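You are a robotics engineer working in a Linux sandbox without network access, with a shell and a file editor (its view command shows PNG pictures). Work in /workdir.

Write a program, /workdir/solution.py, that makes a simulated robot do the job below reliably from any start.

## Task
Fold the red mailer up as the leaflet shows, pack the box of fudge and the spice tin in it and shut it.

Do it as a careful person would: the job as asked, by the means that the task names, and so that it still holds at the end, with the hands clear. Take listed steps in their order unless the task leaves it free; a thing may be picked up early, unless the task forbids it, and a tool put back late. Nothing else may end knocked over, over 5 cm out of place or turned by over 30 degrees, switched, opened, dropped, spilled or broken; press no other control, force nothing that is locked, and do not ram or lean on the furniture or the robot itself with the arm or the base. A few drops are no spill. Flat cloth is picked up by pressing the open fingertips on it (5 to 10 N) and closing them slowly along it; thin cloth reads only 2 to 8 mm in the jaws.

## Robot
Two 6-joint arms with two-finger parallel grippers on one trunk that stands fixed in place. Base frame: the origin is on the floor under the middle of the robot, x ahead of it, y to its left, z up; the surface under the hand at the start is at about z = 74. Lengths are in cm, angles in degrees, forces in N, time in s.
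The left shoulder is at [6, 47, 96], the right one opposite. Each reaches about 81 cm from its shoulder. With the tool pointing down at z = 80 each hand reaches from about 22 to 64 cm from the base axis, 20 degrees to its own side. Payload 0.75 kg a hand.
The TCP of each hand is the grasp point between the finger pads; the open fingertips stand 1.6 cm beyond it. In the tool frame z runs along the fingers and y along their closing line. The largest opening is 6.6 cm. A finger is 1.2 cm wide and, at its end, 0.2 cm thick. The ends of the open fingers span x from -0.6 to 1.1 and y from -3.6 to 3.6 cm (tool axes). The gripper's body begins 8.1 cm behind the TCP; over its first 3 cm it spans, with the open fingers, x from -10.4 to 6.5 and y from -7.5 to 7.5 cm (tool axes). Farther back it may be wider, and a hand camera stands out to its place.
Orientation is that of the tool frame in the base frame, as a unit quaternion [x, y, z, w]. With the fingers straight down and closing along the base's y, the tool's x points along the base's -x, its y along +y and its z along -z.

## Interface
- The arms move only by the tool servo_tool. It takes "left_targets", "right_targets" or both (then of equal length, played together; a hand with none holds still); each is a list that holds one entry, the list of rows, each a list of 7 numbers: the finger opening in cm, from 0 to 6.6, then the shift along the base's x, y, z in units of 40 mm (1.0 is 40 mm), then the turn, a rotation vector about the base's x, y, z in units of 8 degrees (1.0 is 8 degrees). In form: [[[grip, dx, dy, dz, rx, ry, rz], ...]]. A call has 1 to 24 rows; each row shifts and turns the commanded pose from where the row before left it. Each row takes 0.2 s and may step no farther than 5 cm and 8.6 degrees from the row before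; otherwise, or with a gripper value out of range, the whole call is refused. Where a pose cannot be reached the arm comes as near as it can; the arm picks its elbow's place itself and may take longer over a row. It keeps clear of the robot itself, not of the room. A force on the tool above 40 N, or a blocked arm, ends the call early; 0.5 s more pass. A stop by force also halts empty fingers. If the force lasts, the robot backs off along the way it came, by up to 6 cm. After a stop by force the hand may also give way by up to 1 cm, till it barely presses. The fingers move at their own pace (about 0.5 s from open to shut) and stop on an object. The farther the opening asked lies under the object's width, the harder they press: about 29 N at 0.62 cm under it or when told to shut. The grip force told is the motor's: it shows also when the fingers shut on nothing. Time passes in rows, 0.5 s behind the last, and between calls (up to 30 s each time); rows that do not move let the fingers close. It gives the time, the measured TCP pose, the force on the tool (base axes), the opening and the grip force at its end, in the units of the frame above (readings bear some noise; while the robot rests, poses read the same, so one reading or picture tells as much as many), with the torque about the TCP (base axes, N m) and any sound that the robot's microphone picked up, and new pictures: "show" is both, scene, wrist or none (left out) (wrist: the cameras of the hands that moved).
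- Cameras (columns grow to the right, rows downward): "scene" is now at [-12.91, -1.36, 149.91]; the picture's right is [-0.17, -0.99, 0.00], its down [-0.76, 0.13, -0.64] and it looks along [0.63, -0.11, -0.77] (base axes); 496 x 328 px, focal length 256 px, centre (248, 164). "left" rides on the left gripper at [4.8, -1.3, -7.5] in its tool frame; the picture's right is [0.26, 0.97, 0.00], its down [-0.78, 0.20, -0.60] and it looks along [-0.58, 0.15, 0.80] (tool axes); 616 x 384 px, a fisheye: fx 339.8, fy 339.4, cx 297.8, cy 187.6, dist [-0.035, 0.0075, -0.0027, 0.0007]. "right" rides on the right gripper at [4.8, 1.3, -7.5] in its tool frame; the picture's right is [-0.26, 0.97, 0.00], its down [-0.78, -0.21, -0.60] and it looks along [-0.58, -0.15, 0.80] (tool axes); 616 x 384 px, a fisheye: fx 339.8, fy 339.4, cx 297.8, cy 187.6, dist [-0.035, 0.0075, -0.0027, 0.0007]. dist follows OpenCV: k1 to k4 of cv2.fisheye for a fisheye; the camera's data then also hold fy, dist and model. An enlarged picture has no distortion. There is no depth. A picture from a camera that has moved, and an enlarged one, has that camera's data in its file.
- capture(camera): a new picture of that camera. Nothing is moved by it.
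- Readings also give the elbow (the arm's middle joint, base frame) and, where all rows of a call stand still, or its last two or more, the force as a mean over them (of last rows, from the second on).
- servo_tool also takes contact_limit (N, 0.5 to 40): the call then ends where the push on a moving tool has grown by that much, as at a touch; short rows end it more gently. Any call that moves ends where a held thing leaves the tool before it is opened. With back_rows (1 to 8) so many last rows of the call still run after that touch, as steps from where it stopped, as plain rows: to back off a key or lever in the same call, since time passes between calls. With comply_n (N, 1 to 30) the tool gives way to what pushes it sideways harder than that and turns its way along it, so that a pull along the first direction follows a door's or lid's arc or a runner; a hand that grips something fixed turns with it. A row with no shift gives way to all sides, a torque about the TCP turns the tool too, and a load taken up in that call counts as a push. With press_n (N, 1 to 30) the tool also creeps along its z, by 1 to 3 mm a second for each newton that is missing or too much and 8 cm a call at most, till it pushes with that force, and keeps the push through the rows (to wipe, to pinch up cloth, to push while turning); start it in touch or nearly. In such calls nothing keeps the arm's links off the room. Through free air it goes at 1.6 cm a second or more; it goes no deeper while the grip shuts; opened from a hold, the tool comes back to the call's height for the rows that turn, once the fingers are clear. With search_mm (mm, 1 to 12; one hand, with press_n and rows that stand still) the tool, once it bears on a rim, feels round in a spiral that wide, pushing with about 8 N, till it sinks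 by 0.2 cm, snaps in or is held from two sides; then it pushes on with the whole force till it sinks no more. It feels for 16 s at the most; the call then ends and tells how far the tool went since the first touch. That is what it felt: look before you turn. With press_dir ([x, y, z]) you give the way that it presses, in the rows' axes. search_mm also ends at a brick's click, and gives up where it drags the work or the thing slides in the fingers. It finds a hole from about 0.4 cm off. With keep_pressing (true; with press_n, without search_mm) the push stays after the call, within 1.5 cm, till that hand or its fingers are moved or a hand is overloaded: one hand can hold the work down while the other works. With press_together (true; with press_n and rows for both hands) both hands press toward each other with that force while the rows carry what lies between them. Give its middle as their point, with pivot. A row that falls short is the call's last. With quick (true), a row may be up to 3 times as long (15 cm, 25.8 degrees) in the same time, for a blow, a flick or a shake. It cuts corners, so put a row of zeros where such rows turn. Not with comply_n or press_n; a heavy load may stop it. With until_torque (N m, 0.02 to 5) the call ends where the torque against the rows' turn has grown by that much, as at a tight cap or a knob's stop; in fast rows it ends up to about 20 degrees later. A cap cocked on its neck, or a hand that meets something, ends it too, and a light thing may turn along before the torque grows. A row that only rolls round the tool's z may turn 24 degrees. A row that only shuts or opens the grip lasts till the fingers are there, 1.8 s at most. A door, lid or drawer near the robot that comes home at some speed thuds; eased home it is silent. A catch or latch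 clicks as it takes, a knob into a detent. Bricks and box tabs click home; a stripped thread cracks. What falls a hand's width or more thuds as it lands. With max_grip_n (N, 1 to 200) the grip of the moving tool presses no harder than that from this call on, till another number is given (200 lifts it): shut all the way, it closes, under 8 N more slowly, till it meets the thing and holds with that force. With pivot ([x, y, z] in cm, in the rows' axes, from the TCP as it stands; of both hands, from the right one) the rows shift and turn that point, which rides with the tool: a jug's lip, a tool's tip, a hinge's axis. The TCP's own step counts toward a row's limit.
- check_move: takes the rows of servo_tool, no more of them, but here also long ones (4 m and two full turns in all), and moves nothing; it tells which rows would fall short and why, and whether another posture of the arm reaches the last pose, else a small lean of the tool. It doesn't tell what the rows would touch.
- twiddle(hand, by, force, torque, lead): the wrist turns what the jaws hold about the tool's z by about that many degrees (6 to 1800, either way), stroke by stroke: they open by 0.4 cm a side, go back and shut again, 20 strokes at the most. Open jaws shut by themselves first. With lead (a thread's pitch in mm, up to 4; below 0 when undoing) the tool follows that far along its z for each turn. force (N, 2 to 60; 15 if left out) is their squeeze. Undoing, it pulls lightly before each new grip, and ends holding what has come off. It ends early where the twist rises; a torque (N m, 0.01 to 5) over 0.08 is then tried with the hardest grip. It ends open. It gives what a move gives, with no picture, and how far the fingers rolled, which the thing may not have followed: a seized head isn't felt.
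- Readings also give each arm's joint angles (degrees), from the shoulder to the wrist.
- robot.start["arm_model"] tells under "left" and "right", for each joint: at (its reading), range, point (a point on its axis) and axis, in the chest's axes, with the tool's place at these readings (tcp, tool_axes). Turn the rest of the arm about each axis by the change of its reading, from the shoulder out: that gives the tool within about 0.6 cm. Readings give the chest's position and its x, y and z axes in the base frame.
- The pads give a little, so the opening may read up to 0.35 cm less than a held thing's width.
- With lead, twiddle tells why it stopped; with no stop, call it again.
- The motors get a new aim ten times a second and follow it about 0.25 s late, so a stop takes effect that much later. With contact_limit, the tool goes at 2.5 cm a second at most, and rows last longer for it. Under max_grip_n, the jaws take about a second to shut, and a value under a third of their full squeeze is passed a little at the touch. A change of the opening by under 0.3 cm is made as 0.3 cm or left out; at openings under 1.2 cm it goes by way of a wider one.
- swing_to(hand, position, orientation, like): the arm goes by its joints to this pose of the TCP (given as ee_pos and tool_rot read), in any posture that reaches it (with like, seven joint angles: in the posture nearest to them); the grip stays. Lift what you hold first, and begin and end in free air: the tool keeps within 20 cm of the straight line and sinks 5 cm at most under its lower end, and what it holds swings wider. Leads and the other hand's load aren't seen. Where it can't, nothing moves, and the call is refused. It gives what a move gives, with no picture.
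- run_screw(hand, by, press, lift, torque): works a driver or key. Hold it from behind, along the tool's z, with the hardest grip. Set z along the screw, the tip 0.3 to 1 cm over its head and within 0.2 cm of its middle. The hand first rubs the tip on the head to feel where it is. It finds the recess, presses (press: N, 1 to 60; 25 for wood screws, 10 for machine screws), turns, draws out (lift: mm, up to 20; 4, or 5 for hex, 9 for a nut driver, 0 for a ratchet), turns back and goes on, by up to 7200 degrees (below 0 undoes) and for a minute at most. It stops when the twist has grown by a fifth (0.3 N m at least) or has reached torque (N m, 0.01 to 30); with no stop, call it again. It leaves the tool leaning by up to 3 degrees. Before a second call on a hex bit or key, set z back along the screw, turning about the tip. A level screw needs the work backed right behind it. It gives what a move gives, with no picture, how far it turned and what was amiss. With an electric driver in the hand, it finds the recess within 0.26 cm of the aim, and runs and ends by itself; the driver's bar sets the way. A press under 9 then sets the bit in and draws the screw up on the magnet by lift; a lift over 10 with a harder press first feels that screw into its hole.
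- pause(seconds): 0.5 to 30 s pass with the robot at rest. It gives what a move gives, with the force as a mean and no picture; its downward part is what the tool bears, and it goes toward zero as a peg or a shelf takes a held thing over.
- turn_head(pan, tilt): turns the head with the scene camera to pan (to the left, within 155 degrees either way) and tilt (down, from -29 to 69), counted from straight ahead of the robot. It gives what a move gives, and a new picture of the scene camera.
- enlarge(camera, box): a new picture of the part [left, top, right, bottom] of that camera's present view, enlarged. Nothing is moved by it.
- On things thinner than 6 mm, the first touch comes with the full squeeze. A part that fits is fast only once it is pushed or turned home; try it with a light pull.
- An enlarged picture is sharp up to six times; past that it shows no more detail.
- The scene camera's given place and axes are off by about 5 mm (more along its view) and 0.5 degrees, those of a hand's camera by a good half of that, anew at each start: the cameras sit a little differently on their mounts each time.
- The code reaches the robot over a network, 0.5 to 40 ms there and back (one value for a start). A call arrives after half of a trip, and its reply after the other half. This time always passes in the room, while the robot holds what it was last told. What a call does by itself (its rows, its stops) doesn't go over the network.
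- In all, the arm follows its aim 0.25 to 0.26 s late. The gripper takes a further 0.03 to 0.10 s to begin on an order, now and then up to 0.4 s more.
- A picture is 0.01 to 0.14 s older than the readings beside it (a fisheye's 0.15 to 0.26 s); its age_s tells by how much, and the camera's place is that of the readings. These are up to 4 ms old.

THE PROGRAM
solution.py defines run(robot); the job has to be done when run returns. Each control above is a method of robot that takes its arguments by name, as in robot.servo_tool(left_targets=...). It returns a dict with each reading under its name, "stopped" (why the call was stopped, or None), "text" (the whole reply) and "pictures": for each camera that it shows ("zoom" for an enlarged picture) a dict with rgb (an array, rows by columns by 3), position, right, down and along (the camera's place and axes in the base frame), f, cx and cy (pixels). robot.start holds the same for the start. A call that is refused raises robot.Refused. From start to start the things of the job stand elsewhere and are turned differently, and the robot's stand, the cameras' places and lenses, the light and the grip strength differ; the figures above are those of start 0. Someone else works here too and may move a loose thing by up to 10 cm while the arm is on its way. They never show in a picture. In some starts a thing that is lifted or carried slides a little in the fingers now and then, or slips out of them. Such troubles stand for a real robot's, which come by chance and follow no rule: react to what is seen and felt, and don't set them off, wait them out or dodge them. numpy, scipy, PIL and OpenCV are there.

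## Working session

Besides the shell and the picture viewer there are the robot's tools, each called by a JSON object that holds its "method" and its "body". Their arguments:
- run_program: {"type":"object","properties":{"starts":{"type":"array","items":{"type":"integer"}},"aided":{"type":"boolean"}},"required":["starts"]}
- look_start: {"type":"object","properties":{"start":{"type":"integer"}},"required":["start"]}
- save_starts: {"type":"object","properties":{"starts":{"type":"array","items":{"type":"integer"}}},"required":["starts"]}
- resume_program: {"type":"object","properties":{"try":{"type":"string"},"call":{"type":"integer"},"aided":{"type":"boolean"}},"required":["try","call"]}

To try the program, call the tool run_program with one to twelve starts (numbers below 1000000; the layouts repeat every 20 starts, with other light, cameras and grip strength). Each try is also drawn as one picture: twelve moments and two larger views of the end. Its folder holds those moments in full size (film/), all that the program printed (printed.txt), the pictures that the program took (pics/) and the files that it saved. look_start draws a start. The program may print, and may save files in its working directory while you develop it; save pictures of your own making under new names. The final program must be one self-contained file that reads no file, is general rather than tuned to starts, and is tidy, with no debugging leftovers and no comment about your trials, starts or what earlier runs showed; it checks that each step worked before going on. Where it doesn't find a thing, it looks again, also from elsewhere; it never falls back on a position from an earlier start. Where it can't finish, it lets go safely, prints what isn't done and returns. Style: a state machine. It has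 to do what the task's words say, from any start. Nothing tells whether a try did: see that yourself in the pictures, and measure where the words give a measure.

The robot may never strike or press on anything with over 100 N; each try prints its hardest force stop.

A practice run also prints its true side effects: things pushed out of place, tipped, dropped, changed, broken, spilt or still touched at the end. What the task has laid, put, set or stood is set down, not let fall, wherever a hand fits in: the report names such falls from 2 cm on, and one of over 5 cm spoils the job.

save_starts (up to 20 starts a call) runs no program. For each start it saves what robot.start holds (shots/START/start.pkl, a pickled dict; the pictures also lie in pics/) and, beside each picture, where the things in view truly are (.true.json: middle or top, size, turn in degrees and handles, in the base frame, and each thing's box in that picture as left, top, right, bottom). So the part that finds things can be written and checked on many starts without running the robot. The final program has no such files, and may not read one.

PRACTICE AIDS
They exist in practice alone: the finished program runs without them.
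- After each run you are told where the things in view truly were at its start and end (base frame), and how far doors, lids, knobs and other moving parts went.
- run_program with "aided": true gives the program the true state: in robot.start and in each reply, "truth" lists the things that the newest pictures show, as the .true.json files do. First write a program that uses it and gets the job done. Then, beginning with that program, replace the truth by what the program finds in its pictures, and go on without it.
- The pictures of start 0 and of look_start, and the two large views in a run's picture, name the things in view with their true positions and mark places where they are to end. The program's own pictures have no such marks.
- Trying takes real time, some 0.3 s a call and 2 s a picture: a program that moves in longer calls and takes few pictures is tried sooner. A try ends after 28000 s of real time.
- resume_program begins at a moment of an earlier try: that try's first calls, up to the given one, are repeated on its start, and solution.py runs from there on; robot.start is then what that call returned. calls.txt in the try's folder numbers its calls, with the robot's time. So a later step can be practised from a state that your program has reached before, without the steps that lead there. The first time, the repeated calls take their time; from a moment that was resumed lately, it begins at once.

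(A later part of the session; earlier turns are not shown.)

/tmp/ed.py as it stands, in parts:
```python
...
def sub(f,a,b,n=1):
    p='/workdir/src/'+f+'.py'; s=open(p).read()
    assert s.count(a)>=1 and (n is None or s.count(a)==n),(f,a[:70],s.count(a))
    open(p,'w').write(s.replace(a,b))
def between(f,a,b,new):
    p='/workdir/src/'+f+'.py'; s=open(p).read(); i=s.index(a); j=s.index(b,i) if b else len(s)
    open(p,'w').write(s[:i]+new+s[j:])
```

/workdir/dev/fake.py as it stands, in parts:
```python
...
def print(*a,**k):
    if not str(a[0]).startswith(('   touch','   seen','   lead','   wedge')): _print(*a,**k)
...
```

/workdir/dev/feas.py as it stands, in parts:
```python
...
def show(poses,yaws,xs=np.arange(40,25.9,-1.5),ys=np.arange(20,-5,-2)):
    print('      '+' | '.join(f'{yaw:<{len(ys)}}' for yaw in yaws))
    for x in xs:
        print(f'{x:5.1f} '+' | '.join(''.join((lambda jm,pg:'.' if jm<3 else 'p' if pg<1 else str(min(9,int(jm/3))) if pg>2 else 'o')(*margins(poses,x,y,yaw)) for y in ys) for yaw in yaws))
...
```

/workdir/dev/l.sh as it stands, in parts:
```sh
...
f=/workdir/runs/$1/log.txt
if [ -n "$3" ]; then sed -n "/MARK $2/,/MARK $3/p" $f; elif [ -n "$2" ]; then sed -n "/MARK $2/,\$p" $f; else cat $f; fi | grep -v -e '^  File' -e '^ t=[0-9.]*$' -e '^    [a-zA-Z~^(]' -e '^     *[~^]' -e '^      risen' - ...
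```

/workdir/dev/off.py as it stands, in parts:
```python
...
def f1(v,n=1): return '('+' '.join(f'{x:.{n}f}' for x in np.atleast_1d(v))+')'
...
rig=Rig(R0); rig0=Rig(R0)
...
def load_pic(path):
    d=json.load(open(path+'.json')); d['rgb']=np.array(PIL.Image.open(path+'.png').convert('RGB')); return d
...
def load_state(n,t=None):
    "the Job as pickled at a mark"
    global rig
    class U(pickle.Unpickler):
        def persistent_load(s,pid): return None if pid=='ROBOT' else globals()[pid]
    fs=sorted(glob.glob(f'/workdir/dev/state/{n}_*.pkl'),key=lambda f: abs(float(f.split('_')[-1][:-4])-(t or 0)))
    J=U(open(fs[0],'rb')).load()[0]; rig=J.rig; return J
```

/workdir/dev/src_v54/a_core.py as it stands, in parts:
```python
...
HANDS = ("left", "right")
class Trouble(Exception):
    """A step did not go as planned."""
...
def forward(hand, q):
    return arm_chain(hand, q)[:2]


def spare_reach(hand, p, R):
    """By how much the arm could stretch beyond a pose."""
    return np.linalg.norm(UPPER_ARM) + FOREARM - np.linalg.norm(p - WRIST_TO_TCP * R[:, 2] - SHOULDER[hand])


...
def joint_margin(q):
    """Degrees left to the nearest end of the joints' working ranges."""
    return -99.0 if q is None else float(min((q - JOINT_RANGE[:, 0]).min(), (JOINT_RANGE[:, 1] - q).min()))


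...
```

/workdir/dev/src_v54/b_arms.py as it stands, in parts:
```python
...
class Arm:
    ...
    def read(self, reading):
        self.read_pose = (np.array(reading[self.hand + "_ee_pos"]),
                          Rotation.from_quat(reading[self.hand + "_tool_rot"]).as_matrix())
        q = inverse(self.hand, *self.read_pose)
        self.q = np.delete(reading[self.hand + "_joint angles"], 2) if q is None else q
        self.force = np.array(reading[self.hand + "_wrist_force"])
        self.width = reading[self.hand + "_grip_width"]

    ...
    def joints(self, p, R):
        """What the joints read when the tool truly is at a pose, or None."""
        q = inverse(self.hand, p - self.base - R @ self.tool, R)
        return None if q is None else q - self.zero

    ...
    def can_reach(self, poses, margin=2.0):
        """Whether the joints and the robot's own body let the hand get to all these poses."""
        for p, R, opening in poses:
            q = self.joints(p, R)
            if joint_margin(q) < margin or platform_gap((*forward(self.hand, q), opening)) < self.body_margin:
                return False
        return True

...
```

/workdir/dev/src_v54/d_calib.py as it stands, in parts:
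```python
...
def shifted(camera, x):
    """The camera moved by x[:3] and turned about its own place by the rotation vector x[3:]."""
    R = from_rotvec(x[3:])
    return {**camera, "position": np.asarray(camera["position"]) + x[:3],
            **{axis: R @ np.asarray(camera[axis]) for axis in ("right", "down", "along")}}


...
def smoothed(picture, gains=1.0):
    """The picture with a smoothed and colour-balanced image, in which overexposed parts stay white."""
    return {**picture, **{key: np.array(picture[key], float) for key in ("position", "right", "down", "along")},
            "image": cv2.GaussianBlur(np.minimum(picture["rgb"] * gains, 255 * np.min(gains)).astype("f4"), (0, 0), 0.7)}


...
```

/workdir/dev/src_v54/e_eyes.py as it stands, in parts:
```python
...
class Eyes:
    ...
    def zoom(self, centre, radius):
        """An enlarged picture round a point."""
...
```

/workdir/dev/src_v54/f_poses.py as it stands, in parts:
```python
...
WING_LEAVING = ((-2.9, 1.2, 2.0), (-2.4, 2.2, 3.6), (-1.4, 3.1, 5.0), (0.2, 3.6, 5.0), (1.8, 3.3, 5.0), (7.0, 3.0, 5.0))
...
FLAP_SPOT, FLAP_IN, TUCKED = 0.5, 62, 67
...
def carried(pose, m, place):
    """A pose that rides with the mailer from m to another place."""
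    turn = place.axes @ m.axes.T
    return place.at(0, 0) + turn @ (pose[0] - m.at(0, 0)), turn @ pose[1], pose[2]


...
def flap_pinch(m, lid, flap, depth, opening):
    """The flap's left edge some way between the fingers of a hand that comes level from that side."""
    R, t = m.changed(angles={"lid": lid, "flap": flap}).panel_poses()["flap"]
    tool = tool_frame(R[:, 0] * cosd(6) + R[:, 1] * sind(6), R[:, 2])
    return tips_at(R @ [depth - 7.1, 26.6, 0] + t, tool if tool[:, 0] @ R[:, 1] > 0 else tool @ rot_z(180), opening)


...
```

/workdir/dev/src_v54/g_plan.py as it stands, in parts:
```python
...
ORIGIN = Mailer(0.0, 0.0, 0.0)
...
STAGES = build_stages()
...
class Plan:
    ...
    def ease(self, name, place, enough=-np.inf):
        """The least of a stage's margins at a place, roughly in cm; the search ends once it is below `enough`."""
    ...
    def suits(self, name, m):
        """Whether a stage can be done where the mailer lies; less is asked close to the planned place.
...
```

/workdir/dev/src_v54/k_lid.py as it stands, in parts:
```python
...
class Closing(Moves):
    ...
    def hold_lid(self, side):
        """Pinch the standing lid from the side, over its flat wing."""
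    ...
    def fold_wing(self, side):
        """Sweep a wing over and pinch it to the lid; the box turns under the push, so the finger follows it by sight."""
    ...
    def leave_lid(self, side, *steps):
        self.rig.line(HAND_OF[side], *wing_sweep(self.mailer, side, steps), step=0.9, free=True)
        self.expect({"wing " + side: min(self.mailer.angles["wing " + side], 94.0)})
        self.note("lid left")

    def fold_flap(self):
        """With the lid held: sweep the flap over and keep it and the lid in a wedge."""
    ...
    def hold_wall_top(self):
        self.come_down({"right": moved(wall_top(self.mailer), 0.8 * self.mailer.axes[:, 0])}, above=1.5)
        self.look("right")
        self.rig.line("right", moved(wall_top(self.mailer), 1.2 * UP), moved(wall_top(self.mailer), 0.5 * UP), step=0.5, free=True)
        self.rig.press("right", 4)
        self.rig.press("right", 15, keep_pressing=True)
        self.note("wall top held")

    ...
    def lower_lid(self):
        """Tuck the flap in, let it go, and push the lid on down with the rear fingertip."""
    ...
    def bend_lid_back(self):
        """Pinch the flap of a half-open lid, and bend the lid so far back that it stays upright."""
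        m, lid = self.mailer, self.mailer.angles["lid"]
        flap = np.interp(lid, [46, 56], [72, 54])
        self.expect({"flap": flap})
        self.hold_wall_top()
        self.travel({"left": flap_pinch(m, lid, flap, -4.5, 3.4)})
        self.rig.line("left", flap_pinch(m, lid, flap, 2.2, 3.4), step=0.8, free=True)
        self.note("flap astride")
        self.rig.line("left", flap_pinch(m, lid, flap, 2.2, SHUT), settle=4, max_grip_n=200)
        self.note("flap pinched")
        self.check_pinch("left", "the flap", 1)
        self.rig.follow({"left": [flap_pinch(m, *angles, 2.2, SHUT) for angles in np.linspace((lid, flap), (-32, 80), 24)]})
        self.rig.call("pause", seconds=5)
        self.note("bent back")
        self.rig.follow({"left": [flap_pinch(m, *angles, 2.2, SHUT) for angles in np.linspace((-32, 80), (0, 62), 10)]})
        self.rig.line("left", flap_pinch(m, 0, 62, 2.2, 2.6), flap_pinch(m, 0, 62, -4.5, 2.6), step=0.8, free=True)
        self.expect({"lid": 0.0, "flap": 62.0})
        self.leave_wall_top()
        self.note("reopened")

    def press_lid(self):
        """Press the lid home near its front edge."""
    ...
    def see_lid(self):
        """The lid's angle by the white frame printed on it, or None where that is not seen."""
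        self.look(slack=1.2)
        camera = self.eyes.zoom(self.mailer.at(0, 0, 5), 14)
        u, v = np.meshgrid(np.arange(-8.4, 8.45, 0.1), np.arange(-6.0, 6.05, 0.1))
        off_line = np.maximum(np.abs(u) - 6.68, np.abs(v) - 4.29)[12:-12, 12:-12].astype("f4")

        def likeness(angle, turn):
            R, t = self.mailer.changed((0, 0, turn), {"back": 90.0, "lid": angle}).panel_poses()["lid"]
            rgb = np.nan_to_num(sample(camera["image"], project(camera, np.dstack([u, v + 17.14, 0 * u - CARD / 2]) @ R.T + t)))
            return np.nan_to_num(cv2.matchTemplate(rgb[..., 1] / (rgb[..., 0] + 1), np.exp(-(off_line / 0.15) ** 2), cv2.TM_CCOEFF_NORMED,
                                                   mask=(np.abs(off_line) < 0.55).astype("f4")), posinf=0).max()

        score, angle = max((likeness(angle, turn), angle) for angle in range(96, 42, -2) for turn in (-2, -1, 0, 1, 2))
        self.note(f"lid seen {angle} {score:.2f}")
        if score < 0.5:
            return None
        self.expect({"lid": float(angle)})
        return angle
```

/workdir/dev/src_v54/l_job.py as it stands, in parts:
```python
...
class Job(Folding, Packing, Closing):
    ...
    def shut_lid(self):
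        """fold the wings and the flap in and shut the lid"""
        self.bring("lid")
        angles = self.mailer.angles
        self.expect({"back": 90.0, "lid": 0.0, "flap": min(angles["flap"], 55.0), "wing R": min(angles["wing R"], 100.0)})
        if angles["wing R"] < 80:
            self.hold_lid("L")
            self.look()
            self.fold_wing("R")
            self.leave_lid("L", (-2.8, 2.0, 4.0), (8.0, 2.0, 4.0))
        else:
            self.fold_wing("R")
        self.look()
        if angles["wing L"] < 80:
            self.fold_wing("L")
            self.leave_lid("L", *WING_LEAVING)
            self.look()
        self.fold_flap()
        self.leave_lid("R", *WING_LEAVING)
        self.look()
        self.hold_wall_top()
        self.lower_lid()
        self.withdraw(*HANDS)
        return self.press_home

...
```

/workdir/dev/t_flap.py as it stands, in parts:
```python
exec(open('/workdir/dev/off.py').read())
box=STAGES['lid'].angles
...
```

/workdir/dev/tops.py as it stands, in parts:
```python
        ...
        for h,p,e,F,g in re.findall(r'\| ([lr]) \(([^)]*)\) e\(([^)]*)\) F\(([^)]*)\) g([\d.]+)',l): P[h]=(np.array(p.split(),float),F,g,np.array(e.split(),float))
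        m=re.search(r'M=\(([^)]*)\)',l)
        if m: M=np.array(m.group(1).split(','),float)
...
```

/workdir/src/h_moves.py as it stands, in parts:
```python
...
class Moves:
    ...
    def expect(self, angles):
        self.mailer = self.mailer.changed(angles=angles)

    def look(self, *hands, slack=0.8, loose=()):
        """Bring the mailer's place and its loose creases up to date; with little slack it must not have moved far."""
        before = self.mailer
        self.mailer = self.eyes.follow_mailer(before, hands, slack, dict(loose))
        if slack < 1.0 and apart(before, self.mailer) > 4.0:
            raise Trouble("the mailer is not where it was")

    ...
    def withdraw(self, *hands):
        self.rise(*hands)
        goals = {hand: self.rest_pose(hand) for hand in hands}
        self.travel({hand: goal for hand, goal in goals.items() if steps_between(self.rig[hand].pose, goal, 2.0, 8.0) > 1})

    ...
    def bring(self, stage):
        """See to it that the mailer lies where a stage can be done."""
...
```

```bash
cd /workdir; python3 dev/mont.py /tmp/m.png 3 0.62 runs/059_start160/pics/{700,713,732}_zoom.png runs/059_start168/pics/{707,720}_zoom.png runs/059_start161/pics/792_zoom.png; sed -n 200,216p src/d_calib.py; python3 -c "
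import PIL.Image; print(PIL.Image.open('/tmp/m.png').size)"
```

```text
def covered(mailer, camera):
    """Which pixels of a picture the mailer would fill."""
    mask, points = np.zeros(camera["image"].shape[:2], np.uint8), mailer.edges(camera["position"])[0]
    pixels = np.round(4 * np.clip(project(camera, points), -2000, 3000)).astype(np.int32)
    ahead = (points - camera["position"]) @ camera["along"] > 0.5
    for k in range(len(PANELS)):
        if (ahead & (EDGE_PANEL == k)).sum() > 2:
            cv2.fillPoly(mask, [pixels[ahead & (EDGE_PANEL == k)]], 1, shift=2)
    return mask


def best_match(options, cameras, cost=lambda m: 0):
    """The one of some mailers that best fills the red of some pictures."""
    votes = [is_red(camera["image"]) * 1.0 - is_backdrop(camera["image"]) for camera in cameras]
    return max(options, key=lambda m: sum(vote[covered(m, camera) > 0].sum() for vote, camera in zip(votes, cameras)) - cost(m))


(924, 406)
```

View /tmp/m.png

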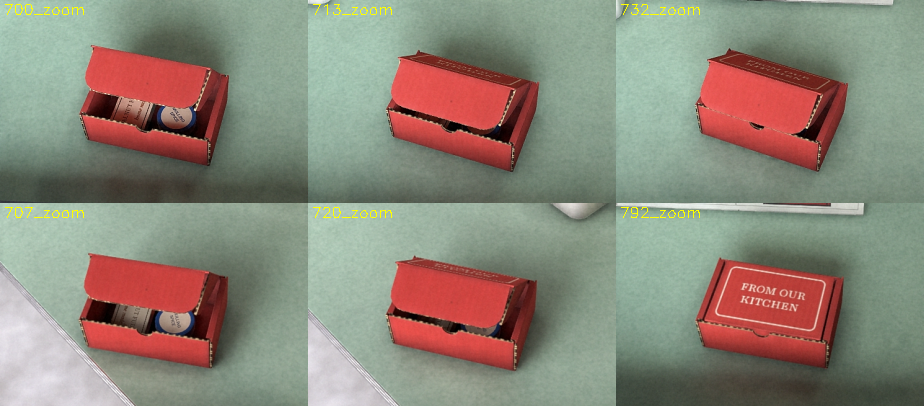

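```bash
cd /workdir; for s in 163 165; do echo == $s; sed -n '/^reopened/,$p' runs/059_start$s/log.txt | grep -v -e '^  File' -e "risen" -e "touch" -e "lead" -e "servo_tool" | sed -e 's/ e([-0-9. ]*)//g' -e 's/|| dge=([^)]*)//' -e 's/|| tin=([^)]*)//' -e 's/ mis=0.0[0-9]//' -e 's/| \(back\|front\) ear . [0-9.]* //g'  -e 's/| \(outer\|inner\|top\) . [0-9.]* //g' | cut -c1-230 | head -36; done
```

```text
== 163
reopened t=1212.7 | l (46.40 19.76 19.27) F(2 -0 -1) g2.58 | r (42.28 -2.24 9.43) F(3 3 -1) g0.59   | back 89.4 | flap 59.5 | lid 3.5 | wing L 91.7
   look  45.08 8.65 -93.9 moved 0.59 0.30 -1.7 n=[249]  ERR 0.28 -0.25 -0.9 lid 6/3.5, back 87/?
#### MARK shut_lid t 1224.2 call 720 wall 3293 cpu 31 (45.1 8.7 -93.9)
   look  45.31 7.69 -92.8 moved 0.23 -0.96 1.1 n=[141]  ERR 0.31 -0.31 -0.8    || M=(45.0, 8.0, 74.2, -92.0, 0) | flap 64.1 | lid -0.4 | wing L 90.7
carried t=1243.0 | l (34.66 17.82 3.77) F(3 -4 -0) g0.84 | r (30.86 -21.80 19.91) F(1 2 -1) g0.59   || M=(34.2, 8.5, 74.2, -94.0, 0)
   look  34.45 8.35 -95.3 moved -0.05 0.35 -0.3 n=[189]  ERR 0.25 -0.05 -1.3    || M=(34.2, 8.4, 74.1, -94.0, 0) | flap 56.0 | lid -4.8 | wing L 72.3
sweeping t=1268.2 | l (30.99 31.79 19.72) F(2 0 0) g3.04 | r (39.13 -3.63 12.86) F(3 2 -3) g5.38
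   look  34.46 8.35 -94.8 moved 0.00 0.00 0.4 n=[225]  ERR 0.26 -0.05 -0.8 lid -7/-4.8
sweeping t=1270.0 | r (39.35 -2.30 13.00) F(-2 -2 0) g6.16
   look  34.45 8.35 -94.9 moved -0.00 0.00 -0.0 n=[224]  ERR 0.25 -0.05 -0.9 lid -7/-4.8
sweeping t=1271.8 | r (38.89 -0.51 12.98) F(-3 -2 2) g6.16
   look  34.45 8.35 -94.8 moved -0.00 -0.00 0.0 n=[225]  ERR 0.25 -0.05 -0.8 lid -7/-4.8
wing pinched t=1275.5 | r (39.99 3.15 12.86) F(1 1 -3) g0.40   || M=(34.2, 10.1, 74.2, -94.0, 0) | lid -6.7 | wing R 172.0
   look  34.50 9.98 -95.2 moved 0.05 1.64 -0.3 n=[216]  ERR 0.30 -0.12 -1.2 
flap t=1289.6 | l (38.67 9.05 16.06) F(6 -4 3) g3.53 | r (39.51 3.36 12.94) F(-2 -0 -3) g0.38   || M=(34.4, 10.3, 74.2, -95.0, 0) | flap 114.8 | lid -1.3
   wedge lag (0.38 -0.08 0.24)
lid left t=1293.4 | l (38.38 8.95 16.01) F(2 -1 1) g3.48 | r (38.86 -4.89 12.88) F(3 2 -3) g4.96   || M=(35.2, 10.2, 74.1, -92.0, 0) | flap 108.0 | lid 6.3 | wing R 103.5
   look  35.44 10.11 -92.5 moved 0.94 0.13 2.7 n=[180]  ERR 0.24 -0.09 -0.5 
   look r 35.47 10.12 -92.5 moved 0.03 0.01 0.0 n=[165, 15] (0.01 0.06 0.07) ERR 0.27 -0.08 -0.5  | flap 106.5 | lid 6.9
wall top held t=1305.0 | l (38.19 8.95 16.11) F(0 -1 1) g3.46 | r (33.61 1.76 6.96) F(-1 -9 16) g0.40   || M=(35.3, 10.3, 74.1, -92.0, 0) | flap 104.3 | lid 8.1 | outer R 90.4
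      >> stopped in row 3 (left hand): the force on the tool passed its limit at 50 N (the readings are from after the stop); the commanded pose is now the measured one
Trouble at 'fold the wings and the flap in and shut the lid': stopped in row 3 (left hand): the force on the tool passed its limit at 50 N (the readings are from after the stop); the commanded pose is now the measured one.
   at shut_lid > _lower2 > lower_lid > tuck_flap > insist > follow
trouble t=1310.3 | l (35.88 9.29 14.28) F(-1 1 -0) g4.01   || M=(35.2, 10.4, 74.2, -92.0, 0) | back 90.2 | flap 115.0 | lid 21.7 | top L 95.2
   poor fit [66] (0.24)
   look  37.23 14.53 -98.1 moved 1.76 4.40 -5.6 n=[211] mis=0.10  ERR 0.33 -0.07 -0.1 flap 97/66.9, wing R 74/103.1   || M=(36.9, 14.6, 74.1, -98.0, 0) | flap 66.9 | lid 6.2 | top L 93.8
#### MARK shut_lid t 1327.0 call 776 wall 3553 cpu 33 (37.2 14.5 -98.1)
lid held t=1339.5 | l (43.29 18.54 12.84) F(-3 2 1) g0.46 | r (30.96 -21.89 20.03) F(2 2 -0) g2.03   || M=(37.0, 12.5, 74.2, -97.0, 0) | lid -0.8 | wing L 172.0
   poor fit [95] (0.13)
   look  37.32 12.34 -97.6 moved 0.09 -2.18 0.5 n=[230]  ERR 0.32 -0.16 -0.6  
sweeping t=1352.0 | l (43.38 18.44 12.81) F(-2 2 2) g0.44 | r (41.28 0.21 12.66) F(1 -0 -2) g5.43   || M=(37.1, 12.4, 74.1, -97.0, 0) | outer R 89.6
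   look  37.36 12.28 -97.4 moved 0.04 -0.07 0.1 n=[243]  ERR 0.26 -0.12 -0.4 lid -2/-0.8
sweeping t=1353.6 | r (41.07 1.41 12.71) F(-1 -2 1) g6.21
   look  37.37 12.28 -97.4 moved 0.00 0.00 0.0 n=[243]  ERR 0.27 -0.12 -0.4 lid -2/-0.8
sweeping t=1355.4 | r (40.66 3.11 12.78) F(-3 -3 1) g6.21
   look  37.37 12.27 -97.5 moved 0.00 -0.00 -0.0 n=[238]  ERR 0.27 -0.13 -0.5 lid -2/-0.8
== 165
reopened t=1329.0 | l (47.96 15.20 18.88) F(2 -2 -2) g2.60 | r (39.74 -5.42 9.81) F(2 3 -2) g0.51   || M=(44.6, 4.4, 74.1, -104.0, 0) | back 89.4 | flap 60.1 | lid 2.8 | outer R 89.6
   look  44.26 4.64 -104.5 moved 0.43 0.19 -2.1 n=[234]  ERR -0.34 0.24 -0.5 lid 6/2.8, back 87/?
#### MARK shut_lid t 1339.8 call 790 wall 3425 cpu 35 (44.3 4.6 -104.5)
      >> stopped in row 4 (left hand): the force on the tool passed its limit at 46 N (the readings are from after the stop); the commanded pose is now the measured one
Trouble at 'fold the wings and the flap in and shut the lid': stopped in row 4 (left hand): the force on the tool passed its limit at 46 N (the readings are from after the stop); the commanded pose is now the measured one.
   at shut_lid > bring > move_box > follow
trouble t=1354.2 | l (46.53 11.67 6.54) F(-0 -0 4) g0.02 | r (30.90 -21.78 20.01) F(-0 -0 -0) g0.51   || M=(45.1, 1.5, 75.9, -108.0, 12) | flap 67.1 | lid 0.8 | wing L 111.1 | wing R 102.8
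   look  44.80 1.82 -109.3 moved 0.53 -2.81 -4.8 n=[270]  ERR -0.30 0.22 -0.3 back 85/?, lid 4/-2.5, flap 44/66.7   || M=(45.1, 1.6, 74.2, -109.0, 0) | lid -2.5 | wing L 91.1
#### MARK shut_lid t 1371.0 call 804 wall 3483 cpu 36 (44.8 1.8 -109.3)
   look  45.17 1.74 -110.6 moved 0.37 -0.08 -1.2 n=[219]  ERR -0.23 0.24 -0.6    || M=(45.4, 1.5, 74.1, -110.0, 0) | lid -0.8
carried t=1389.8 | l (36.34 16.50 3.99) F(5 -3 1) g0.85 | r (31.28 -21.30 19.34) F(-1 -1 1) g2.12   || M=(37.0, 7.8, 74.2, -94.0, 0)
   look  36.61 7.97 -94.2 moved 0.11 -0.03 0.8 n=[212]  ERR -0.39 0.17 -0.2    || M=(37.0, 7.8, 74.1, -94.0, 0) | lid -3.2 | wing L 71.3
sweeping t=1416.1 | l (30.81 31.86 19.95) F(1 -1 0) g2.97 | r (41.33 -3.89 12.45) F(4 1 -3) g5.38
   look  36.62 7.98 -94.4 moved 0.01 0.01 -0.2 n=[179]  ERR -0.38 0.18 -0.4 lid -4/-3.2
sweeping t=1417.8 | r (41.15 -2.59 12.90) F(-2 -2 1) g6.23
   look  36.62 7.97 -94.4 moved -0.00 -0.00 0.1 n=[211]  ERR -0.38 0.17 -0.4 lid -5/-3.2
sweeping t=1419.7 | r (40.85 -0.84 13.10) F(-2 -2 1) g6.23
   look  36.62 7.98 -94.4 moved 0.00 0.00 -0.1 n=[179]  ERR -0.38 0.18 -0.4 lid -4/-3.2
wing pinched t=1423.5 | r (41.87 2.74 12.97) F(2 2 -2) g0.46   || M=(36.9, 9.2, 74.2, -95.0, 0) | lid -4.3 | wing R 172.0
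   look  36.54 9.39 -95.2 moved -0.08 1.42 -0.7 n=[194]  ERR -0.36 0.19 -0.2 
flap t=1438.2 | l (40.61 8.24 15.70) F(5 -3 1) g3.50 | r (41.63 2.74 12.98) F(-1 1 -3) g0.41   || M=(37.2, 9.4, 74.2, -97.0, 0) | flap 116.5 | lid -1.3
   wedge lag (0.30 -0.30 -0.12)
lid left t=1441.9 | r (40.53 -5.68 12.57) F(3 2 -3) g5.04   || M=(37.6, 9.4, 74.1, -95.0, 0) | flap 112.9 | lid 2.7 | wing R 103.5
   look  37.34 9.65 -94.8 moved 0.81 0.25 0.3 n=[194]  ERR -0.26 0.25 0.2 
   look r 37.35 9.68 -94.7 moved 0.01 0.03 0.2 n=[160, 34] (0.29 -0.21 0.60) ERR -0.25 0.28 0.3  | flap 111.5
wall top held t=1453.9 | l (40.37 8.26 15.82) F(1 0 1) g3.40 | r (34.83 1.57 7.76) F(-4 -7 16) g0.39   || M=(38.0, 9.6, 74.1, -96.0, 0) | flap 108.3 | lid 5.4 | outer R 90.5
      >> stopped in row 3 (left hand): the force on the tool passed its limit at 52 N (the readings are from after the stop); the commanded pose is now the measured one
Trouble at 'fold the wings and the flap in and shut the lid': stopped in row 3 (left hand): the force on the tool passed its limit at 52 N (the readings are from after the stop); the commanded pose is now the measured one.
   at shut_lid > _lower2 > lower_lid > tuck_flap > insist > follow
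trouble t=1459.3 | l (37.62 8.96 14.06) F(-2 2 4) g3.91 | r (34.88 1.68 7.78) F(-2 -4 7) g0.39   || M=(37.9, 9.9, 74.2, -95.0, 0) | back 90.1 | flap 115.0 | lid 21.8 | top L 95.3
   look  38.42 13.05 -96.7 moved 1.07 3.37 -2.0 n=[187]  ERR -0.28 0.25 -0.7 flap 128/68.0, wing R 84/103.2   || M=(38.7, 12.8, 74.1, -96.0, 0) | flap 68.0 | lid 6.2 | top L 93.9
#### MARK shut_lid t 1475.8 call 859 wall 3720 cpu 38 (38.4 13.0 -96.7)
Trouble at 'fold the wings and the flap in and shut the lid': the left hand missed the side wall.
   at shut_lid > bring > move_box > check_pinch
trouble t=1490.7 | l (38.37 21.72 2.57) F(0 -1 3) g0.00 | r (30.66 -21.79 20.11) F(1 1 0) g2.02   || M=(40.2, 8.8, 74.1, -101.0, 0) | flap 114.7 | lid 26.7 | wing L 91.0
   poor fit [61] (0.24)
```

```bash
cd /workdir; grep -n -A48 "def bring" src/h_moves.py src/i_fold.py src/j_pack.py | cut -d- -f3- | head -110; sed -n 15,32p src/f_poses.py; sed -n 40,62p src/g_plan.py
```

```text
src/h_moves.py:252:    def bring(self, stage):
        """See to it that the mailer lies where a stage can be done."""
        for _ in range(12):
            if self.plan.suits(stage, self.mailer):
                return
            self.withdraw(*HANDS)
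            if self.mailer.angles["inner L"] > 80:
                self.move_box(stage)
            else:
                self.slide(self.plan.places[stage])
            self.look(slack=1.5)
        raise Trouble("could not bring the mailer into reach")
Pin = namedtuple("Pin", "hand spot lean roll")
FRONT_PINS = Pin("left", (2.5, 3.3), (-20, 20), 270), Pin("left", (-4.0, 3.3), (-20, 20), 270)
EAR_PINS = {"R": Pin("left", (-4.0, 2.0), (-18, 0), 345), "L": Pin("right", (4.0, 2.0), (18, 0), 195)}

FRONT_CREASE, EAR_CREASE, FRONT_REST, BACK_HALFWAY, FLAP_ANGLE = 149.0, 162.0, 86.0, 37.0, 114.0
WIDE = 5.9
FIRST_PINCHES = {"L": ((1.8, 3.2), 18), "R": ((1.8, 3.2), 5)}
SECOND_PINCH = (3.2, 3.1), 30

WING_SWEEP = ((4.5, -2.8, 1.5), (4.5, -0.8, 2.0), (4.4, 1.0, 3.6), (3.8, 2.5, 5.4), (2.5, 3.7, 6.2), (0.8, 4.2, 6.2),
              (-1.0, 3.6, 5.6), (-2.4, 2.3, 3.8), (-2.9, 1.2, 2.0), (-2.9, 0.3, SHUT))
WING_LEAVING = ((-2.9, 1.2, 2.0), (-2.4, 2.2, 3.6), (-1.4, 3.1, 5.0), (0.2, 3.6, 5.0), (1.8, 3.3, 5.0), (7.0, 3.0, 5.0))
EAR_SWEEP = ((4.0, -2.1, SHUT), (4.0, -0.4, 1.2), (3.9, 0.8, 2.2), (3.2, 2.2, 3.6), (1.8, 3.3, 4.7), (0.2, 3.6, 5.0),
             (-1.4, 3.1, 4.5), (-2.4, 2.2, 3.5), (-2.9, 1.2, 2.0), (-2.9, 0.3, SHUT))
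FLAP_SWEEP = ((4.8, -2.8, 1.5), (4.8, -0.8, 2.0), (4.8, 1.4, 4.0), (4.5, 3.3, 6.0), (3.4, 4.7, OPEN), (1.8, 5.1, OPEN), (0.0, 4.8, 6.2))
FLAP_SPOT, FLAP_IN, TUCKED = 0.5, 62, 67

PAD = TIP - [0.0, 0.0, 0.65]
    def holding(side):
        return lifted(front_pinch(flat, side)[0], 6)

    def halfway(side):
        return lifted(round_back_crease(flat, back_ear_pinch(flat, side, *FIRST_PINCHES[side]), BACK_HALFWAY + 1), 6)

    def back_ear(side):
        return (creasing(BACK_EARS[side], EAR_CREASE) + lifted(pinning(flat, EAR_PINS[OTHER[side]]))
                + lifted(back_ear_pinch(flat, side, *FIRST_PINCHES[side]), 7) + halfway(side)[:1])

    def siding(side):
        pushes = ((30, 10, 38, 1.6), (60, 10, 33, 2.2), (90, 7, 22, 5.1, 0, WIDE), (92, 60, 34, 5.1, 0, WIDE), (92, 102, 34, 5.1, 0, WIDE))
        return prying(SIDE_WALLS[side]) + [side_push(flat, side, *push) for push in pushes] + lifted(side_foot(flat, side, 4.2), 10)

    def winging(side):
        return wing_sweep(box, side, ((8.5, 2.5, 5.0), (8.0, -2.8, 1.5), *WING_SWEEP[::2]))

    def shutting(m):
        return flap_sweep(m) + [wedge(m, 48), wedge(m, TUCKED), on_lid(m, 88, 6.8, 6), lid_front(m)]

    drifted = Mailer(1.0, 1.2, -5.0, box.angles)
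    second = back_ear_pinch(half, "L", *SECOND_PINCH)
    packing = [moved(grasp_at(packed(box, goods, back), PITCH, goods.width + 0.7), height * UP)
```

```bash
cd /workdir; cat > /tmp/e.py <<'E'
exec(open('/workdir/dev/ed.py').read())
sub('k_lid','''        """The lid's angle by the white frame printed on it, or None where that is not seen."""''','''        """The lid's angle: by the white frame printed on it, or by its outline where it stands too steeply for that to show."""''')
sub('k_lid','range(96, 42, -2)','range(96, FLAP_IN, -2)')
between('k_lid','''        if score < 0.5:''','''        return angle''','''        if score > 0.6:
            self.expect({"lid": float(angle), "flap": 90.0})
        else:
            self.expect({"lid": 28.0, "flap": FLAP_LOOSE, "wing L": 92.0, "wing R": 100.0})
            self.look(slack=1.2, loose={"lid": 12})
        return self.mailer.angles["lid"]''')
E
cat dev/ed.py; python3 /tmp/e.py; tail -12 src/k_lid.py
```

```text
import sys
def sub(f,a,b,n=1):
    p='/workdir/src/'+f+'.py'; s=open(p).read()
    assert s.count(a)>=1 and (n is None or s.count(a)==n),(f,a[:70],s.count(a))
    open(p,'w').write(s.replace(a,b))
def between(f,a,b,new):
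    p='/workdir/src/'+f+'.py'; s=open(p).read(); i=s.index(a); j=s.index(b,i) if b else len(s)
    open(p,'w').write(s[:i]+new+s[j:])
            rgb = np.nan_to_num(sample(camera["image"], project(camera, np.dstack([u, v + 17.14, 0 * u - CARD / 2]) @ R.T + t)))
            return np.nan_to_num(cv2.matchTemplate(rgb[..., 1] / (rgb[..., 0] + 1), np.exp(-(off_line / 0.15) ** 2), cv2.TM_CCOEFF_NORMED,
                                                   mask=(np.abs(off_line) < 0.55).astype("f4")), posinf=0).max()

        score, angle = max((likeness(angle, turn), angle) for angle in range(96, FLAP_IN, -2) for turn in (-2, -1, 0, 1, 2))
        self.note(f"lid seen {angle} {score:.2f}")
        if score > 0.6:
            self.expect({"lid": float(angle), "flap": 90.0})
        else:
            self.expect({"lid": 28.0, "flap": FLAP_LOOSE, "wing L": 92.0, "wing R": 100.0})
            self.look(slack=1.2, loose={"lid": 12})
        return self.mailer.angles["lid"]        return angle
```

```bash
cd /workdir; cat > /tmp/e.py <<'E'
exec(open('/workdir/dev/ed.py').read())
sub('k_lid','''        return self.mailer.angles["lid"]        return angle''','''        self.note("lid at")
        return self.mailer.angles["lid"]''')
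sub('f_poses','FLAP_SPOT, FLAP_IN, TUCKED = 0.5, 62, 67','FLAP_SPOT, FLAP_LOOSE = 0.5, 65.0\nLID_UP, FLAP_IN, TUCKED = 15, 62, 67')
sub('k_lid','''        m, lid = self.mailer, self.mailer.angles["lid"]
        flap = np.interp(lid, [46, 56], [72, 54])
        self.expect({"flap": flap})
        self.hold_wall_top()
''','''        self.hold_wall_top()
        m, lid, flap = self.mailer, self.mailer.angles["lid"], FLAP_LOOSE
''')
E
python3 /tmp/e.py
cat > dev/t_lid.py <<'E'
exec(open('/workdir/dev/off.py').read())
import re,os
for n in (160,162,163,165,166,168,172,178):
    d=f'/workdir/runs/059_start{n}'; log=open(d+'/log.txt').read()
    marks=[(m.group(1),float(m.group(2)),int(m.group(3))) for m in re.finditer(r'#### MARK (\w+) t ([\d.]+) call (\d+)',log)]
    calls=[l.split() for l in open(d+'/calls.txt')]
    zooms=sorted(int(f.split('_')[0]) for f in os.listdir(d+'/pics') if f.endswith('zoom.png'))
    enl=[c for c in calls if c[-1]=='enlarge']
    assert len(enl)==len(zooms),(len(enl),len(zooms))
    for tag,t,call in [m for m in marks if m[0] in('press_home','shut_lid')][1:5]:
        J=load_state(n,t); k=next(i for i,c in enumerate(enl) if int(c[0])>call)
        pic=load_pic(f'{d}/pics/{zooms[k]:03d}_zoom')
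        J.eyes.zoom=lambda c,r: shifted(smoothed(pic,J.eyes.gains['scene']),J.eyes.shift)
        J.eyes.scene=lambda: J.eyes.zoom(0,0)
        before=log[:log.index(f't {t} call')]; true=re.findall(r'\| lid (-?[\d.]+)',before)[-1]; tf=re.findall(r'\| flap (-?[\d.]+)',before)[-1]
        J.note=lambda s:None
        try: a=J.see_lid()
        except Trouble as e: a=-99
        print(n,tag,t,'seen %.1f'%a,'true',true,'flap',tf,J.eyes.last[1:], f1([J.mailer.x,J.mailer.y,J.mailer.yaw]),re.findall(r'M=\(([^)]*)\)',before)[-1])
E
timeout 500 python3 dev/t_lid.py
```

```text
160 press_home 1086.2 seen 33.6 true 34.9 flap 67.9 ([225], np.float64(0.0037533165081214005)) (35.6 9.0 -101.1) 35.7, 9.4, 74.1, -101.0, 0
160 press_home 1122.9 seen 46.5 true 73.4 flap 67.9 ([262], np.float64(0.002076589507115373)) (39.4 6.2 -106.9) 39.4, 6.6, 74.1, -106.0, 0
160 press_home 1159.8 seen 51.5 true 50.1 flap 67.8 ([283], np.float64(0.0023116590599253158)) (43.0 4.1 -109.4) 43.0, 4.5, 74.1, -109.0, 0
160 press_home 1212.4 seen 39.9 true 41.6 flap 67.8 ([267], np.float64(0.003699291491629569)) (42.8 4.7 -109.3) 42.9, 5.1, 74.1, -109.0, 0
162 press_home 1096.8 seen 36.1 true 37.0 flap 67.3 ([230], np.float64(0.0013896784789337376)) (35.8 7.0 -101.6) 36.0, 7.2, 74.1, -102.0, 0
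162 press_home 1134.1 seen 48.1 true 46.4 flap 67.3 ([262], np.float64(0.003006795357507968)) (39.8 3.9 -106.0) 40.0, 4.1, 74.1, -105.0, 0
162 press_home 1172.7 seen 54.6 true 52.7 flap 67.3 ([258], np.float64(0.0025023832221163014)) (43.4 1.3 -106.6) 43.5, 1.5, 74.1, -106.0, 0
162 press_home 1225.7 seen 47.2 true 47.1 flap 62.6 ([208], np.float64(0.0029272955373678237)) (43.5 2.1 -108.5) 43.7, 2.4, 74.1, -108.0, 0
163 press_home 1088.5 seen 38.6 true 38.8 flap 63.4 ([240], np.float64(0.00033532291596807725)) (36.8 12.2 -90.4) 36.4, 12.3, 74.1, -90.0, 0
163 press_home 1125.3 seen 49.2 true 47.9 flap 63.4 ([251], np.float64(0.0010438413361169101)) (41.0 9.8 -93.6) 40.7, 9.9, 74.1, -93.0, 0
163 press_home 1161.7 seen 54.3 true 52.9 flap 63.3 ([267], np.float64(0.0054213601590265646)) (44.4 8.3 -92.6) 44.2, 8.5, 74.1, -92.0, 0
163 shut_lid 1224.2 seen 2.3 true 3.5 flap 59.5 ([243], np.float64(0.002484472049689441)) (45.3 7.7 -92.1) 44.8, 8.9, 74.1, -93.0, 0
165 press_home 1201.1 seen 37.9 true 40.9 flap 66.9 ([206], np.float64(0.005508919202518363)) (37.5 9.3 -101.2) 37.9, 9.1, 74.1, -102.0, 0
165 press_home 1239.5 seen 49.1 true 48.1 flap 66.9 ([281], np.float64(0.006292733103406547)) (41.3 6.4 -105.5) 41.6, 6.2, 74.1, -105.0, 0
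165 press_home 1277.3 seen 55.0 true 52.9 flap 66.5 ([254], np.float64(0.003148577199548506)) (43.8 4.5 -103.0) 44.1, 4.2, 74.1, -103.0, 0
165 shut_lid 1339.8 seen 1.4 true 2.8 flap 60.1 ([285], np.float64(0.0036399035002327843)) (44.8 1.8 -109.5) 44.6, 4.4, 74.1, -104.0, 0
166 press_home 1304.3 seen 37.0 true 37.7 flap 65.6 ([223], np.float64(0.0003226639132679401)) (36.6 9.2 -102.3) 36.9, 8.9, 74.1, -102.0, 0
166 press_home 1341.2 seen 47.2 true 76.1 flap 65.6 ([258], np.float64(0.0012015620306398318)) (40.4 5.9 -106.4) 40.7, 5.7, 74.1, -106.0, 0
166 press_home 1379.2 seen 54.4 true 52.4 flap 65.6 ([256], np.float64(0.0039020929407591345)) (43.9 3.2 -107.8) 44.2, 2.9, 74.1, -107.0, 0
166 press_home 1417.3 seen 26.3 true 52.8 flap 65.6 ([153], np.float64(0.05240921436475204)) (47.3 1.0 -108.0) 47.6, 0.7, 74.1, -107.0, 0
168 press_home 1112.1 seen 37.1 true 38.6 flap 67.1 ([237], np.float64(0.0026273940399640463)) (39.0 10.5 -98.6) 39.9, 10.7, 74.1, -99.0, 0
168 press_home 1149.1 seen 47.4 true 45.6 flap 67.1 ([251], np.float64(0.0035202569169960475)) (43.0 8.3 -102.9) 43.9, 8.5, 74.1, -103.0, 0
168 press_home 1186.6 seen 53.1 true 83.4 flap 67.1 ([279], np.float64(0.0034203420342034203)) (46.8 6.5 -104.9) 47.7, 6.6, 74.1, -105.0, 0
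168 press_home 1224.4 seen 54.4 true 85.2 flap 67.1 ([275], np.float64(0.0038031995170540295)) (50.3 4.9 -104.8) 51.2, 5.0, 74.1, -104.0, 0
172 press_home 1174.8 seen 41.3 true 40.7 flap 68.8 ([189], np.float64(0.00044203081586259156)) (34.2 6.5 -103.1) 34.3, 6.4, 74.1, -102.0, 0
172 press_home 1213.0 seen 47.6 true 46.4 flap 68.8 ([240], np.float64(0.0014497130776200543)) (37.5 3.2 -107.5) 37.5, 3.1, 74.1, -107.0, 0
172 press_home 1251.4 seen 52.6 true 51.4 flap 68.8 ([252], np.float64(0.0026831544563695755)) (40.6 0.7 -111.6) 40.7, 0.7, 74.1, -111.0, 0
172 press_home 1303.5 seen 51.1 true 51.5 flap 60.0 ([258], np.float64(0.0023819206413757043)) (41.0 1.3 -112.0) 41.1, 1.2, 74.1, -112.0, 0
178 press_home 1143.6 seen 37.1 true 37.1 flap 66.5 ([208], np.float64(0.0009567546880979717)) (36.4 6.4 -102.8) 36.6, 6.6, 74.1, -103.0, 0
178 press_home 1181.0 seen 47.5 true 45.7 flap 66.6 ([232], np.float64(0.002122015915119363)) (40.3 3.5 -107.9) 40.4, 3.6, 74.1, -108.0, 0
178 press_home 1219.6 seen 54.0 true 52.3 flap 66.5 ([257], np.float64(0.0021043771043771043)) (43.4 0.9 -109.9) 43.5, 1.0, 74.1, -110.0, 0
178 press_home 1257.8 seen 54.3 true 52.8 flap 66.5 ([259], np.float64(0.004494516689638641)) (46.7 -1.1 -111.2) 46.8, -0.9, 74.1, -111.0, 0
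```

```bash
cd /workdir; cat > /tmp/e.py <<'E'
exec(open('/workdir/dev/ed.py').read())
between('l_job','    def shut_lid(self):','    def let_everything_go','''    def shut_lid(self):
        """fold the wings and the flap in and shut the lid"""
        if self.mailer.angles["flap"] > 30 and self.see_lid() > LID_UP:
            return self.press_home
        self.bring("lid")
        angles = self.mailer.angles
        self.expect({"back": 90.0, "lid": 0.0, "flap": min(angles["flap"], FLAP_LOOSE)})
        if angles["wing R"] < 80:
            self.hold_lid("L")
            self.look()
            self.fold_wing("R")
            self.leave_lid("L", (-2.8, 2.0, 4.0), (8.0, 2.0, 4.0))
        else:
            self.fold_wing("R")
        self.look()
        self.fold_wing("L")
        self.leave_lid("L", *WING_LEAVING)
        self.look()
        self.fold_flap()
        self.leave_lid("R", *WING_LEAVING)
        self.look()
        self.hold_wall_top()
        self.lower_lid()
        self.withdraw(*HANDS)
        return self.press_home

    def press_home(self):
        """press the lid home"""
        if self.see_lid() < FLAP_IN:
            return self.open_lid
        self.press_lid()
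        self.withdraw(*HANDS)
        if self.see_lid() < 84:
            raise Trouble("the lid did not stay down")
        return None

    def open_lid(self):
        """tuck in the flap, which stayed outside"""
        if LID_UP < self.see_lid() < FLAP_IN:
            self.bend_lid_back()
            self.withdraw(*HANDS)
        return self.shut_lid

''')
E
python3 /tmp/e.py; grep -n -A34 "def move_box" src/h_moves.py; sed -n 62,125p src/g_plan.py
```

```text
235:    def move_box(self, stage):
236-        """Take the box by a finished side wall and slide it to a stage's place."""
237-        m = self.mailer
238-        for side, hand in HAND_OF.items():
239-            pose = wall_pinch(m, side, 4.0, 4.6)
240-            ends = [pose, carried(pose, m, self.plan.places[stage])]
241-            if m.angles["inner " + side] > 80 and self.rig[hand].can_reach(ends + [moved(end, 6 * UP) for end in ends]):
242-                self.come_down({hand: pose}, above=0.0, height=84.0)
243-                self.rig.follow({hand: [moved(pose, 0, SHUT)]}, settle=4, max_grip_n=200)
244-                self.check_pinch(hand, "the side wall", 3)
245-                self.look(slack=1.2)
246-                self.carry([hand], stage)
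247-                self.let_go(hand, 3.0)
248-                self.withdraw(hand)
249-                return
250-        raise Trouble("cannot reach the box to move it")
251-
252-    def bring(self, stage):
253-        """See to it that the mailer lies where a stage can be done."""
254-        for _ in range(12):
255-            if self.plan.suits(stage, self.mailer):
256-                return
257-            self.withdraw(*HANDS)
258-            if self.mailer.angles["inner L"] > 80:
259-                self.move_box(stage)
260-            else:
261-                self.slide(self.plan.places[stage])
262-            self.look(slack=1.5)
263-        raise Trouble("could not bring the mailer into reach")
    packing = [moved(grasp_at(packed(box, goods, back), PITCH, goods.width + 0.7), height * UP)
               for goods in PACKED for height, back in ((0, 0), (7.3, 2))]
    return {
        "front wall": stage([flat, front], [FRONT_WALL], [pose for pin in FRONT_PINS for pose in lifted(pinning(flat, pin))],
                            prying(FRONT_EDGE) + creasing(FRONT_WALL, FRONT_CREASE) + holding("R")),
        "left front ear": stage([front], left=sweeping("L") + holding("L"), right=holding("R")),
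        "right front ear": stage([front], left=holding("L"), right=sweeping("R")),
        "back ears": stage([eared, half], BACK_EARS.values(), back_ear("L") + holding("L"), back_ear("R")),
        "left side": stage([half, walled], [SIDE_WALLS["L"]],
                           halfway("L") + lifted(second, 5) + lifted(round_back_crease(flat, second, 56), 10) + siding("L"),
                           halfway("R") + lifted(astride(flat, "R", CARD, 3.0, 0.4), 10)),
        "right side": stage([walled.changed(angles={"outer L": 90.0})], [SIDE_WALLS["R"]], lifted(wall_pinch(flat, "L", 0.8, 3.0)), siding("R")),
        "pack left": stage([box], left=packing),
        "pack right": stage([box], right=packing),
        "lid": stage([box], left=winging("L") + shutting(box) + shutting(drifted), right=winging("R") + [wall_top(box), wall_top(drifted)]),
    }


STAGES = build_stages()
PLACES = [(x, y, yaw) for x in np.arange(27.0, 42.0, 0.5) for y in np.arange(-4.0, 17.0, 2) for yaw in np.arange(-110.0, -34.0, 5)]


def laid(points, place):
    """Points given for the mailer at the origin, for the mailer at a place."""
    return points @ place.axes.T + [place.x, place.y, 0.0]


def apart(a, b):
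    """A rough length of the way from one place of the mailer to another."""
    return np.hypot(a.x - b.x, a.y - b.y) + 0.2 * abs(wrap(a.yaw - b.yaw))


class Plan:
    """A place of the mailer for each stage, and ways between places."""

    def __init__(self, rig, room):
        self.rig, self.room, self.places = rig, room, {}
        last = Mailer(32.0, 6.0, -70.0)
        for name in STAGES:
            last = self.places[name] = self.best_place(name, last)

    def card_gap(self, points):
        """How far the card keeps from the things on the table and from the robot; what lies flat passes below its platform."""
        return min(self.room.gap(points), (points[:, 0] - PLATFORM_EDGE + 6.0 * (points[:, 2] < TABLE + 1)).min())

    def ease(self, name, place, enough=-np.inf):
        """The least of a stage's margins at a place, roughly in cm; the search ends once it is below `enough`."""
        stage = STAGES[name]
        ease = min(EASY, self.card_gap(laid(stage.card, place)) + 0.3, 0.5 - self.room.past_edge(laid(stage.supports, place)).max())
        for hand, pose in stage.poses:
            if ease < enough:
                break
            pose = carried(pose, ORIGIN, place)
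            q = self.rig[hand].joints(*pose[:2])
            if q is None:
                return -9.0
            read = forward(hand, q)
            ease = min(ease, joint_margin(q) / 4, spare_reach(hand, *read), platform_gap((*read, pose[2])) - 0.6, self.room.gap(hand_cloud(pose)))
        return ease

    def best_place(self, name, near):
        best, score = near, self.ease(name, near)
        for place in sorted((Mailer(*place) for place in PLACES), key=lambda place: apart(place, near)):
            cost = 0.2 + 0.05 * apart(place, near)
```

```bash
cd /workdir; python3 - <<'E'
exec(open('/workdir/dev/ed.py').read())
sub('l_job','''"flap": min(angles["flap"], FLAP_LOOSE)})''','''"flap": min(angles["flap"], FLAP_LOOSE), "wing R": min(angles["wing R"], 100.0)})''')
E
sed -n 125,150p src/g_plan.py; cat > /tmp/t.py <<'E'
exec(open('/workdir/dev/off.py').read())
for n,t in ((160,1086),(162,1096),(163,1088),(165,1201),(166,1304),(168,1112),(172,1174),(178,1143),(161,1300),(164,1300),(167,1300),(179,1300)):
    J=load_state(n,t); m=J.mailer; P=J.plan.places['lid']
    full=J.plan.ease('lid',m)
    st=STAGES['lid']; 
    res=[]
    for hand,pose in st.poses:
        pose=carried(pose,ORIGIN,m); q=J.rig[hand].joints(*pose[:2])
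        res.append(-9 if q is None else min(joint_margin(q)/4, spare_reach(hand,*forward(hand,q))))
    ok=all(J.rig['left'].can_reach([flap_pinch(m,*a,2.2,0) for a in np.linspace((l,65),(-32,80),8)]+[flap_pinch(m,l,65,-4.5,3.4),flap_pinch(m,0,62,-4.5,3.4)]) for l in (37,53))
    print(n,f1([m.x,m.y,m.yaw]),f1([P.x,P.y,P.yaw]),'ease %.2f'%full,J.plan.suits('lid',m),ok,[(i,round(r,1)) for i,r in enumerate(res) if r<0.5],len(res))
E
python3 /tmp/t.py
```

```text
            cost = 0.2 + 0.05 * apart(place, near)
            if EASY - cost < score:
                break
            value = self.ease(name, place, score + cost) - cost
            if value > score:
                best, score = place, value
        return best

    def suits(self, name, m):
        """Whether a stage can be done where the mailer lies; less is asked close to the planned place.

        That place is chosen anew once what was learnt about the arms has made it too tight.
        """
        if self.ease(name, self.places[name]) < 0:
            self.places[name] = self.best_place(name, self.places[name])
        goal = self.places[name]
        return self.ease(name, m) > min(1.2, self.ease(name, goal) - 0.5) - 0.9 * (apart(m, goal) < 1.4)

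    def way(self, m, goal, holds=()):
        """Places on a way, bowed round what stands on the table, that the (hand, pose) in holds can follow."""
        change, card = np.array([goal.x - m.x, goal.y - m.y, wrap(goal.yaw - m.yaw)]), card_points(Mailer(0, 0, 0, m.angles))
        count = int(np.ceil(max(np.hypot(*change[:2]) / 0.7, abs(change[2]) / 2.0, 2)))

        def bowed(bow):
            return [m.changed(f * change + 4 * f * (1 - f) * np.array(bow)) for f in np.linspace(0, 1, count + 1)]

160 (35.3 8.7 -100.5) (35.5 8.0 -95.0) ease 1.89 True True [] 40
162 (35.4 6.7 -100.9) (35.0 6.0 -95.0) ease 0.95 False True [] 40
163 (36.4 11.9 -89.8) (34.5 8.0 -95.0) ease 2.00 True True [] 40
165 (37.1 8.9 -101.1) (36.5 8.0 -95.0) ease 0.45 False True [] 40
166 (36.0 9.0 -100.8) (34.5 6.0 -95.0) ease -1.00 False True [] 40
168 (38.6 10.5 -96.8) (37.0 10.0 -90.0) ease -3.60 False True [] 40
172 (34.0 6.3 -101.2) (34.0 6.0 -95.0) ease 1.51 True True [] 40
178 (36.0 6.2 -101.4) (35.0 6.0 -95.0) ease 0.26 False True [(20, np.float64(0.3))] 40
161 (35.3 8.3 -98.5) (34.5 6.0 -95.0) ease 1.00 False True [] 40
164 (34.6 8.6 -100.5) (34.5 8.0 -95.0) ease 2.00 True True [] 40
167 (33.4 9.3 -108.2) (34.0 8.0 -95.0) ease -0.01 False True [(31, -0.0), (35, 0.5)] 40
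179 (34.0 6.5 -101.6) (33.5 6.0 -95.0) ease 1.03 False True [] 40
```

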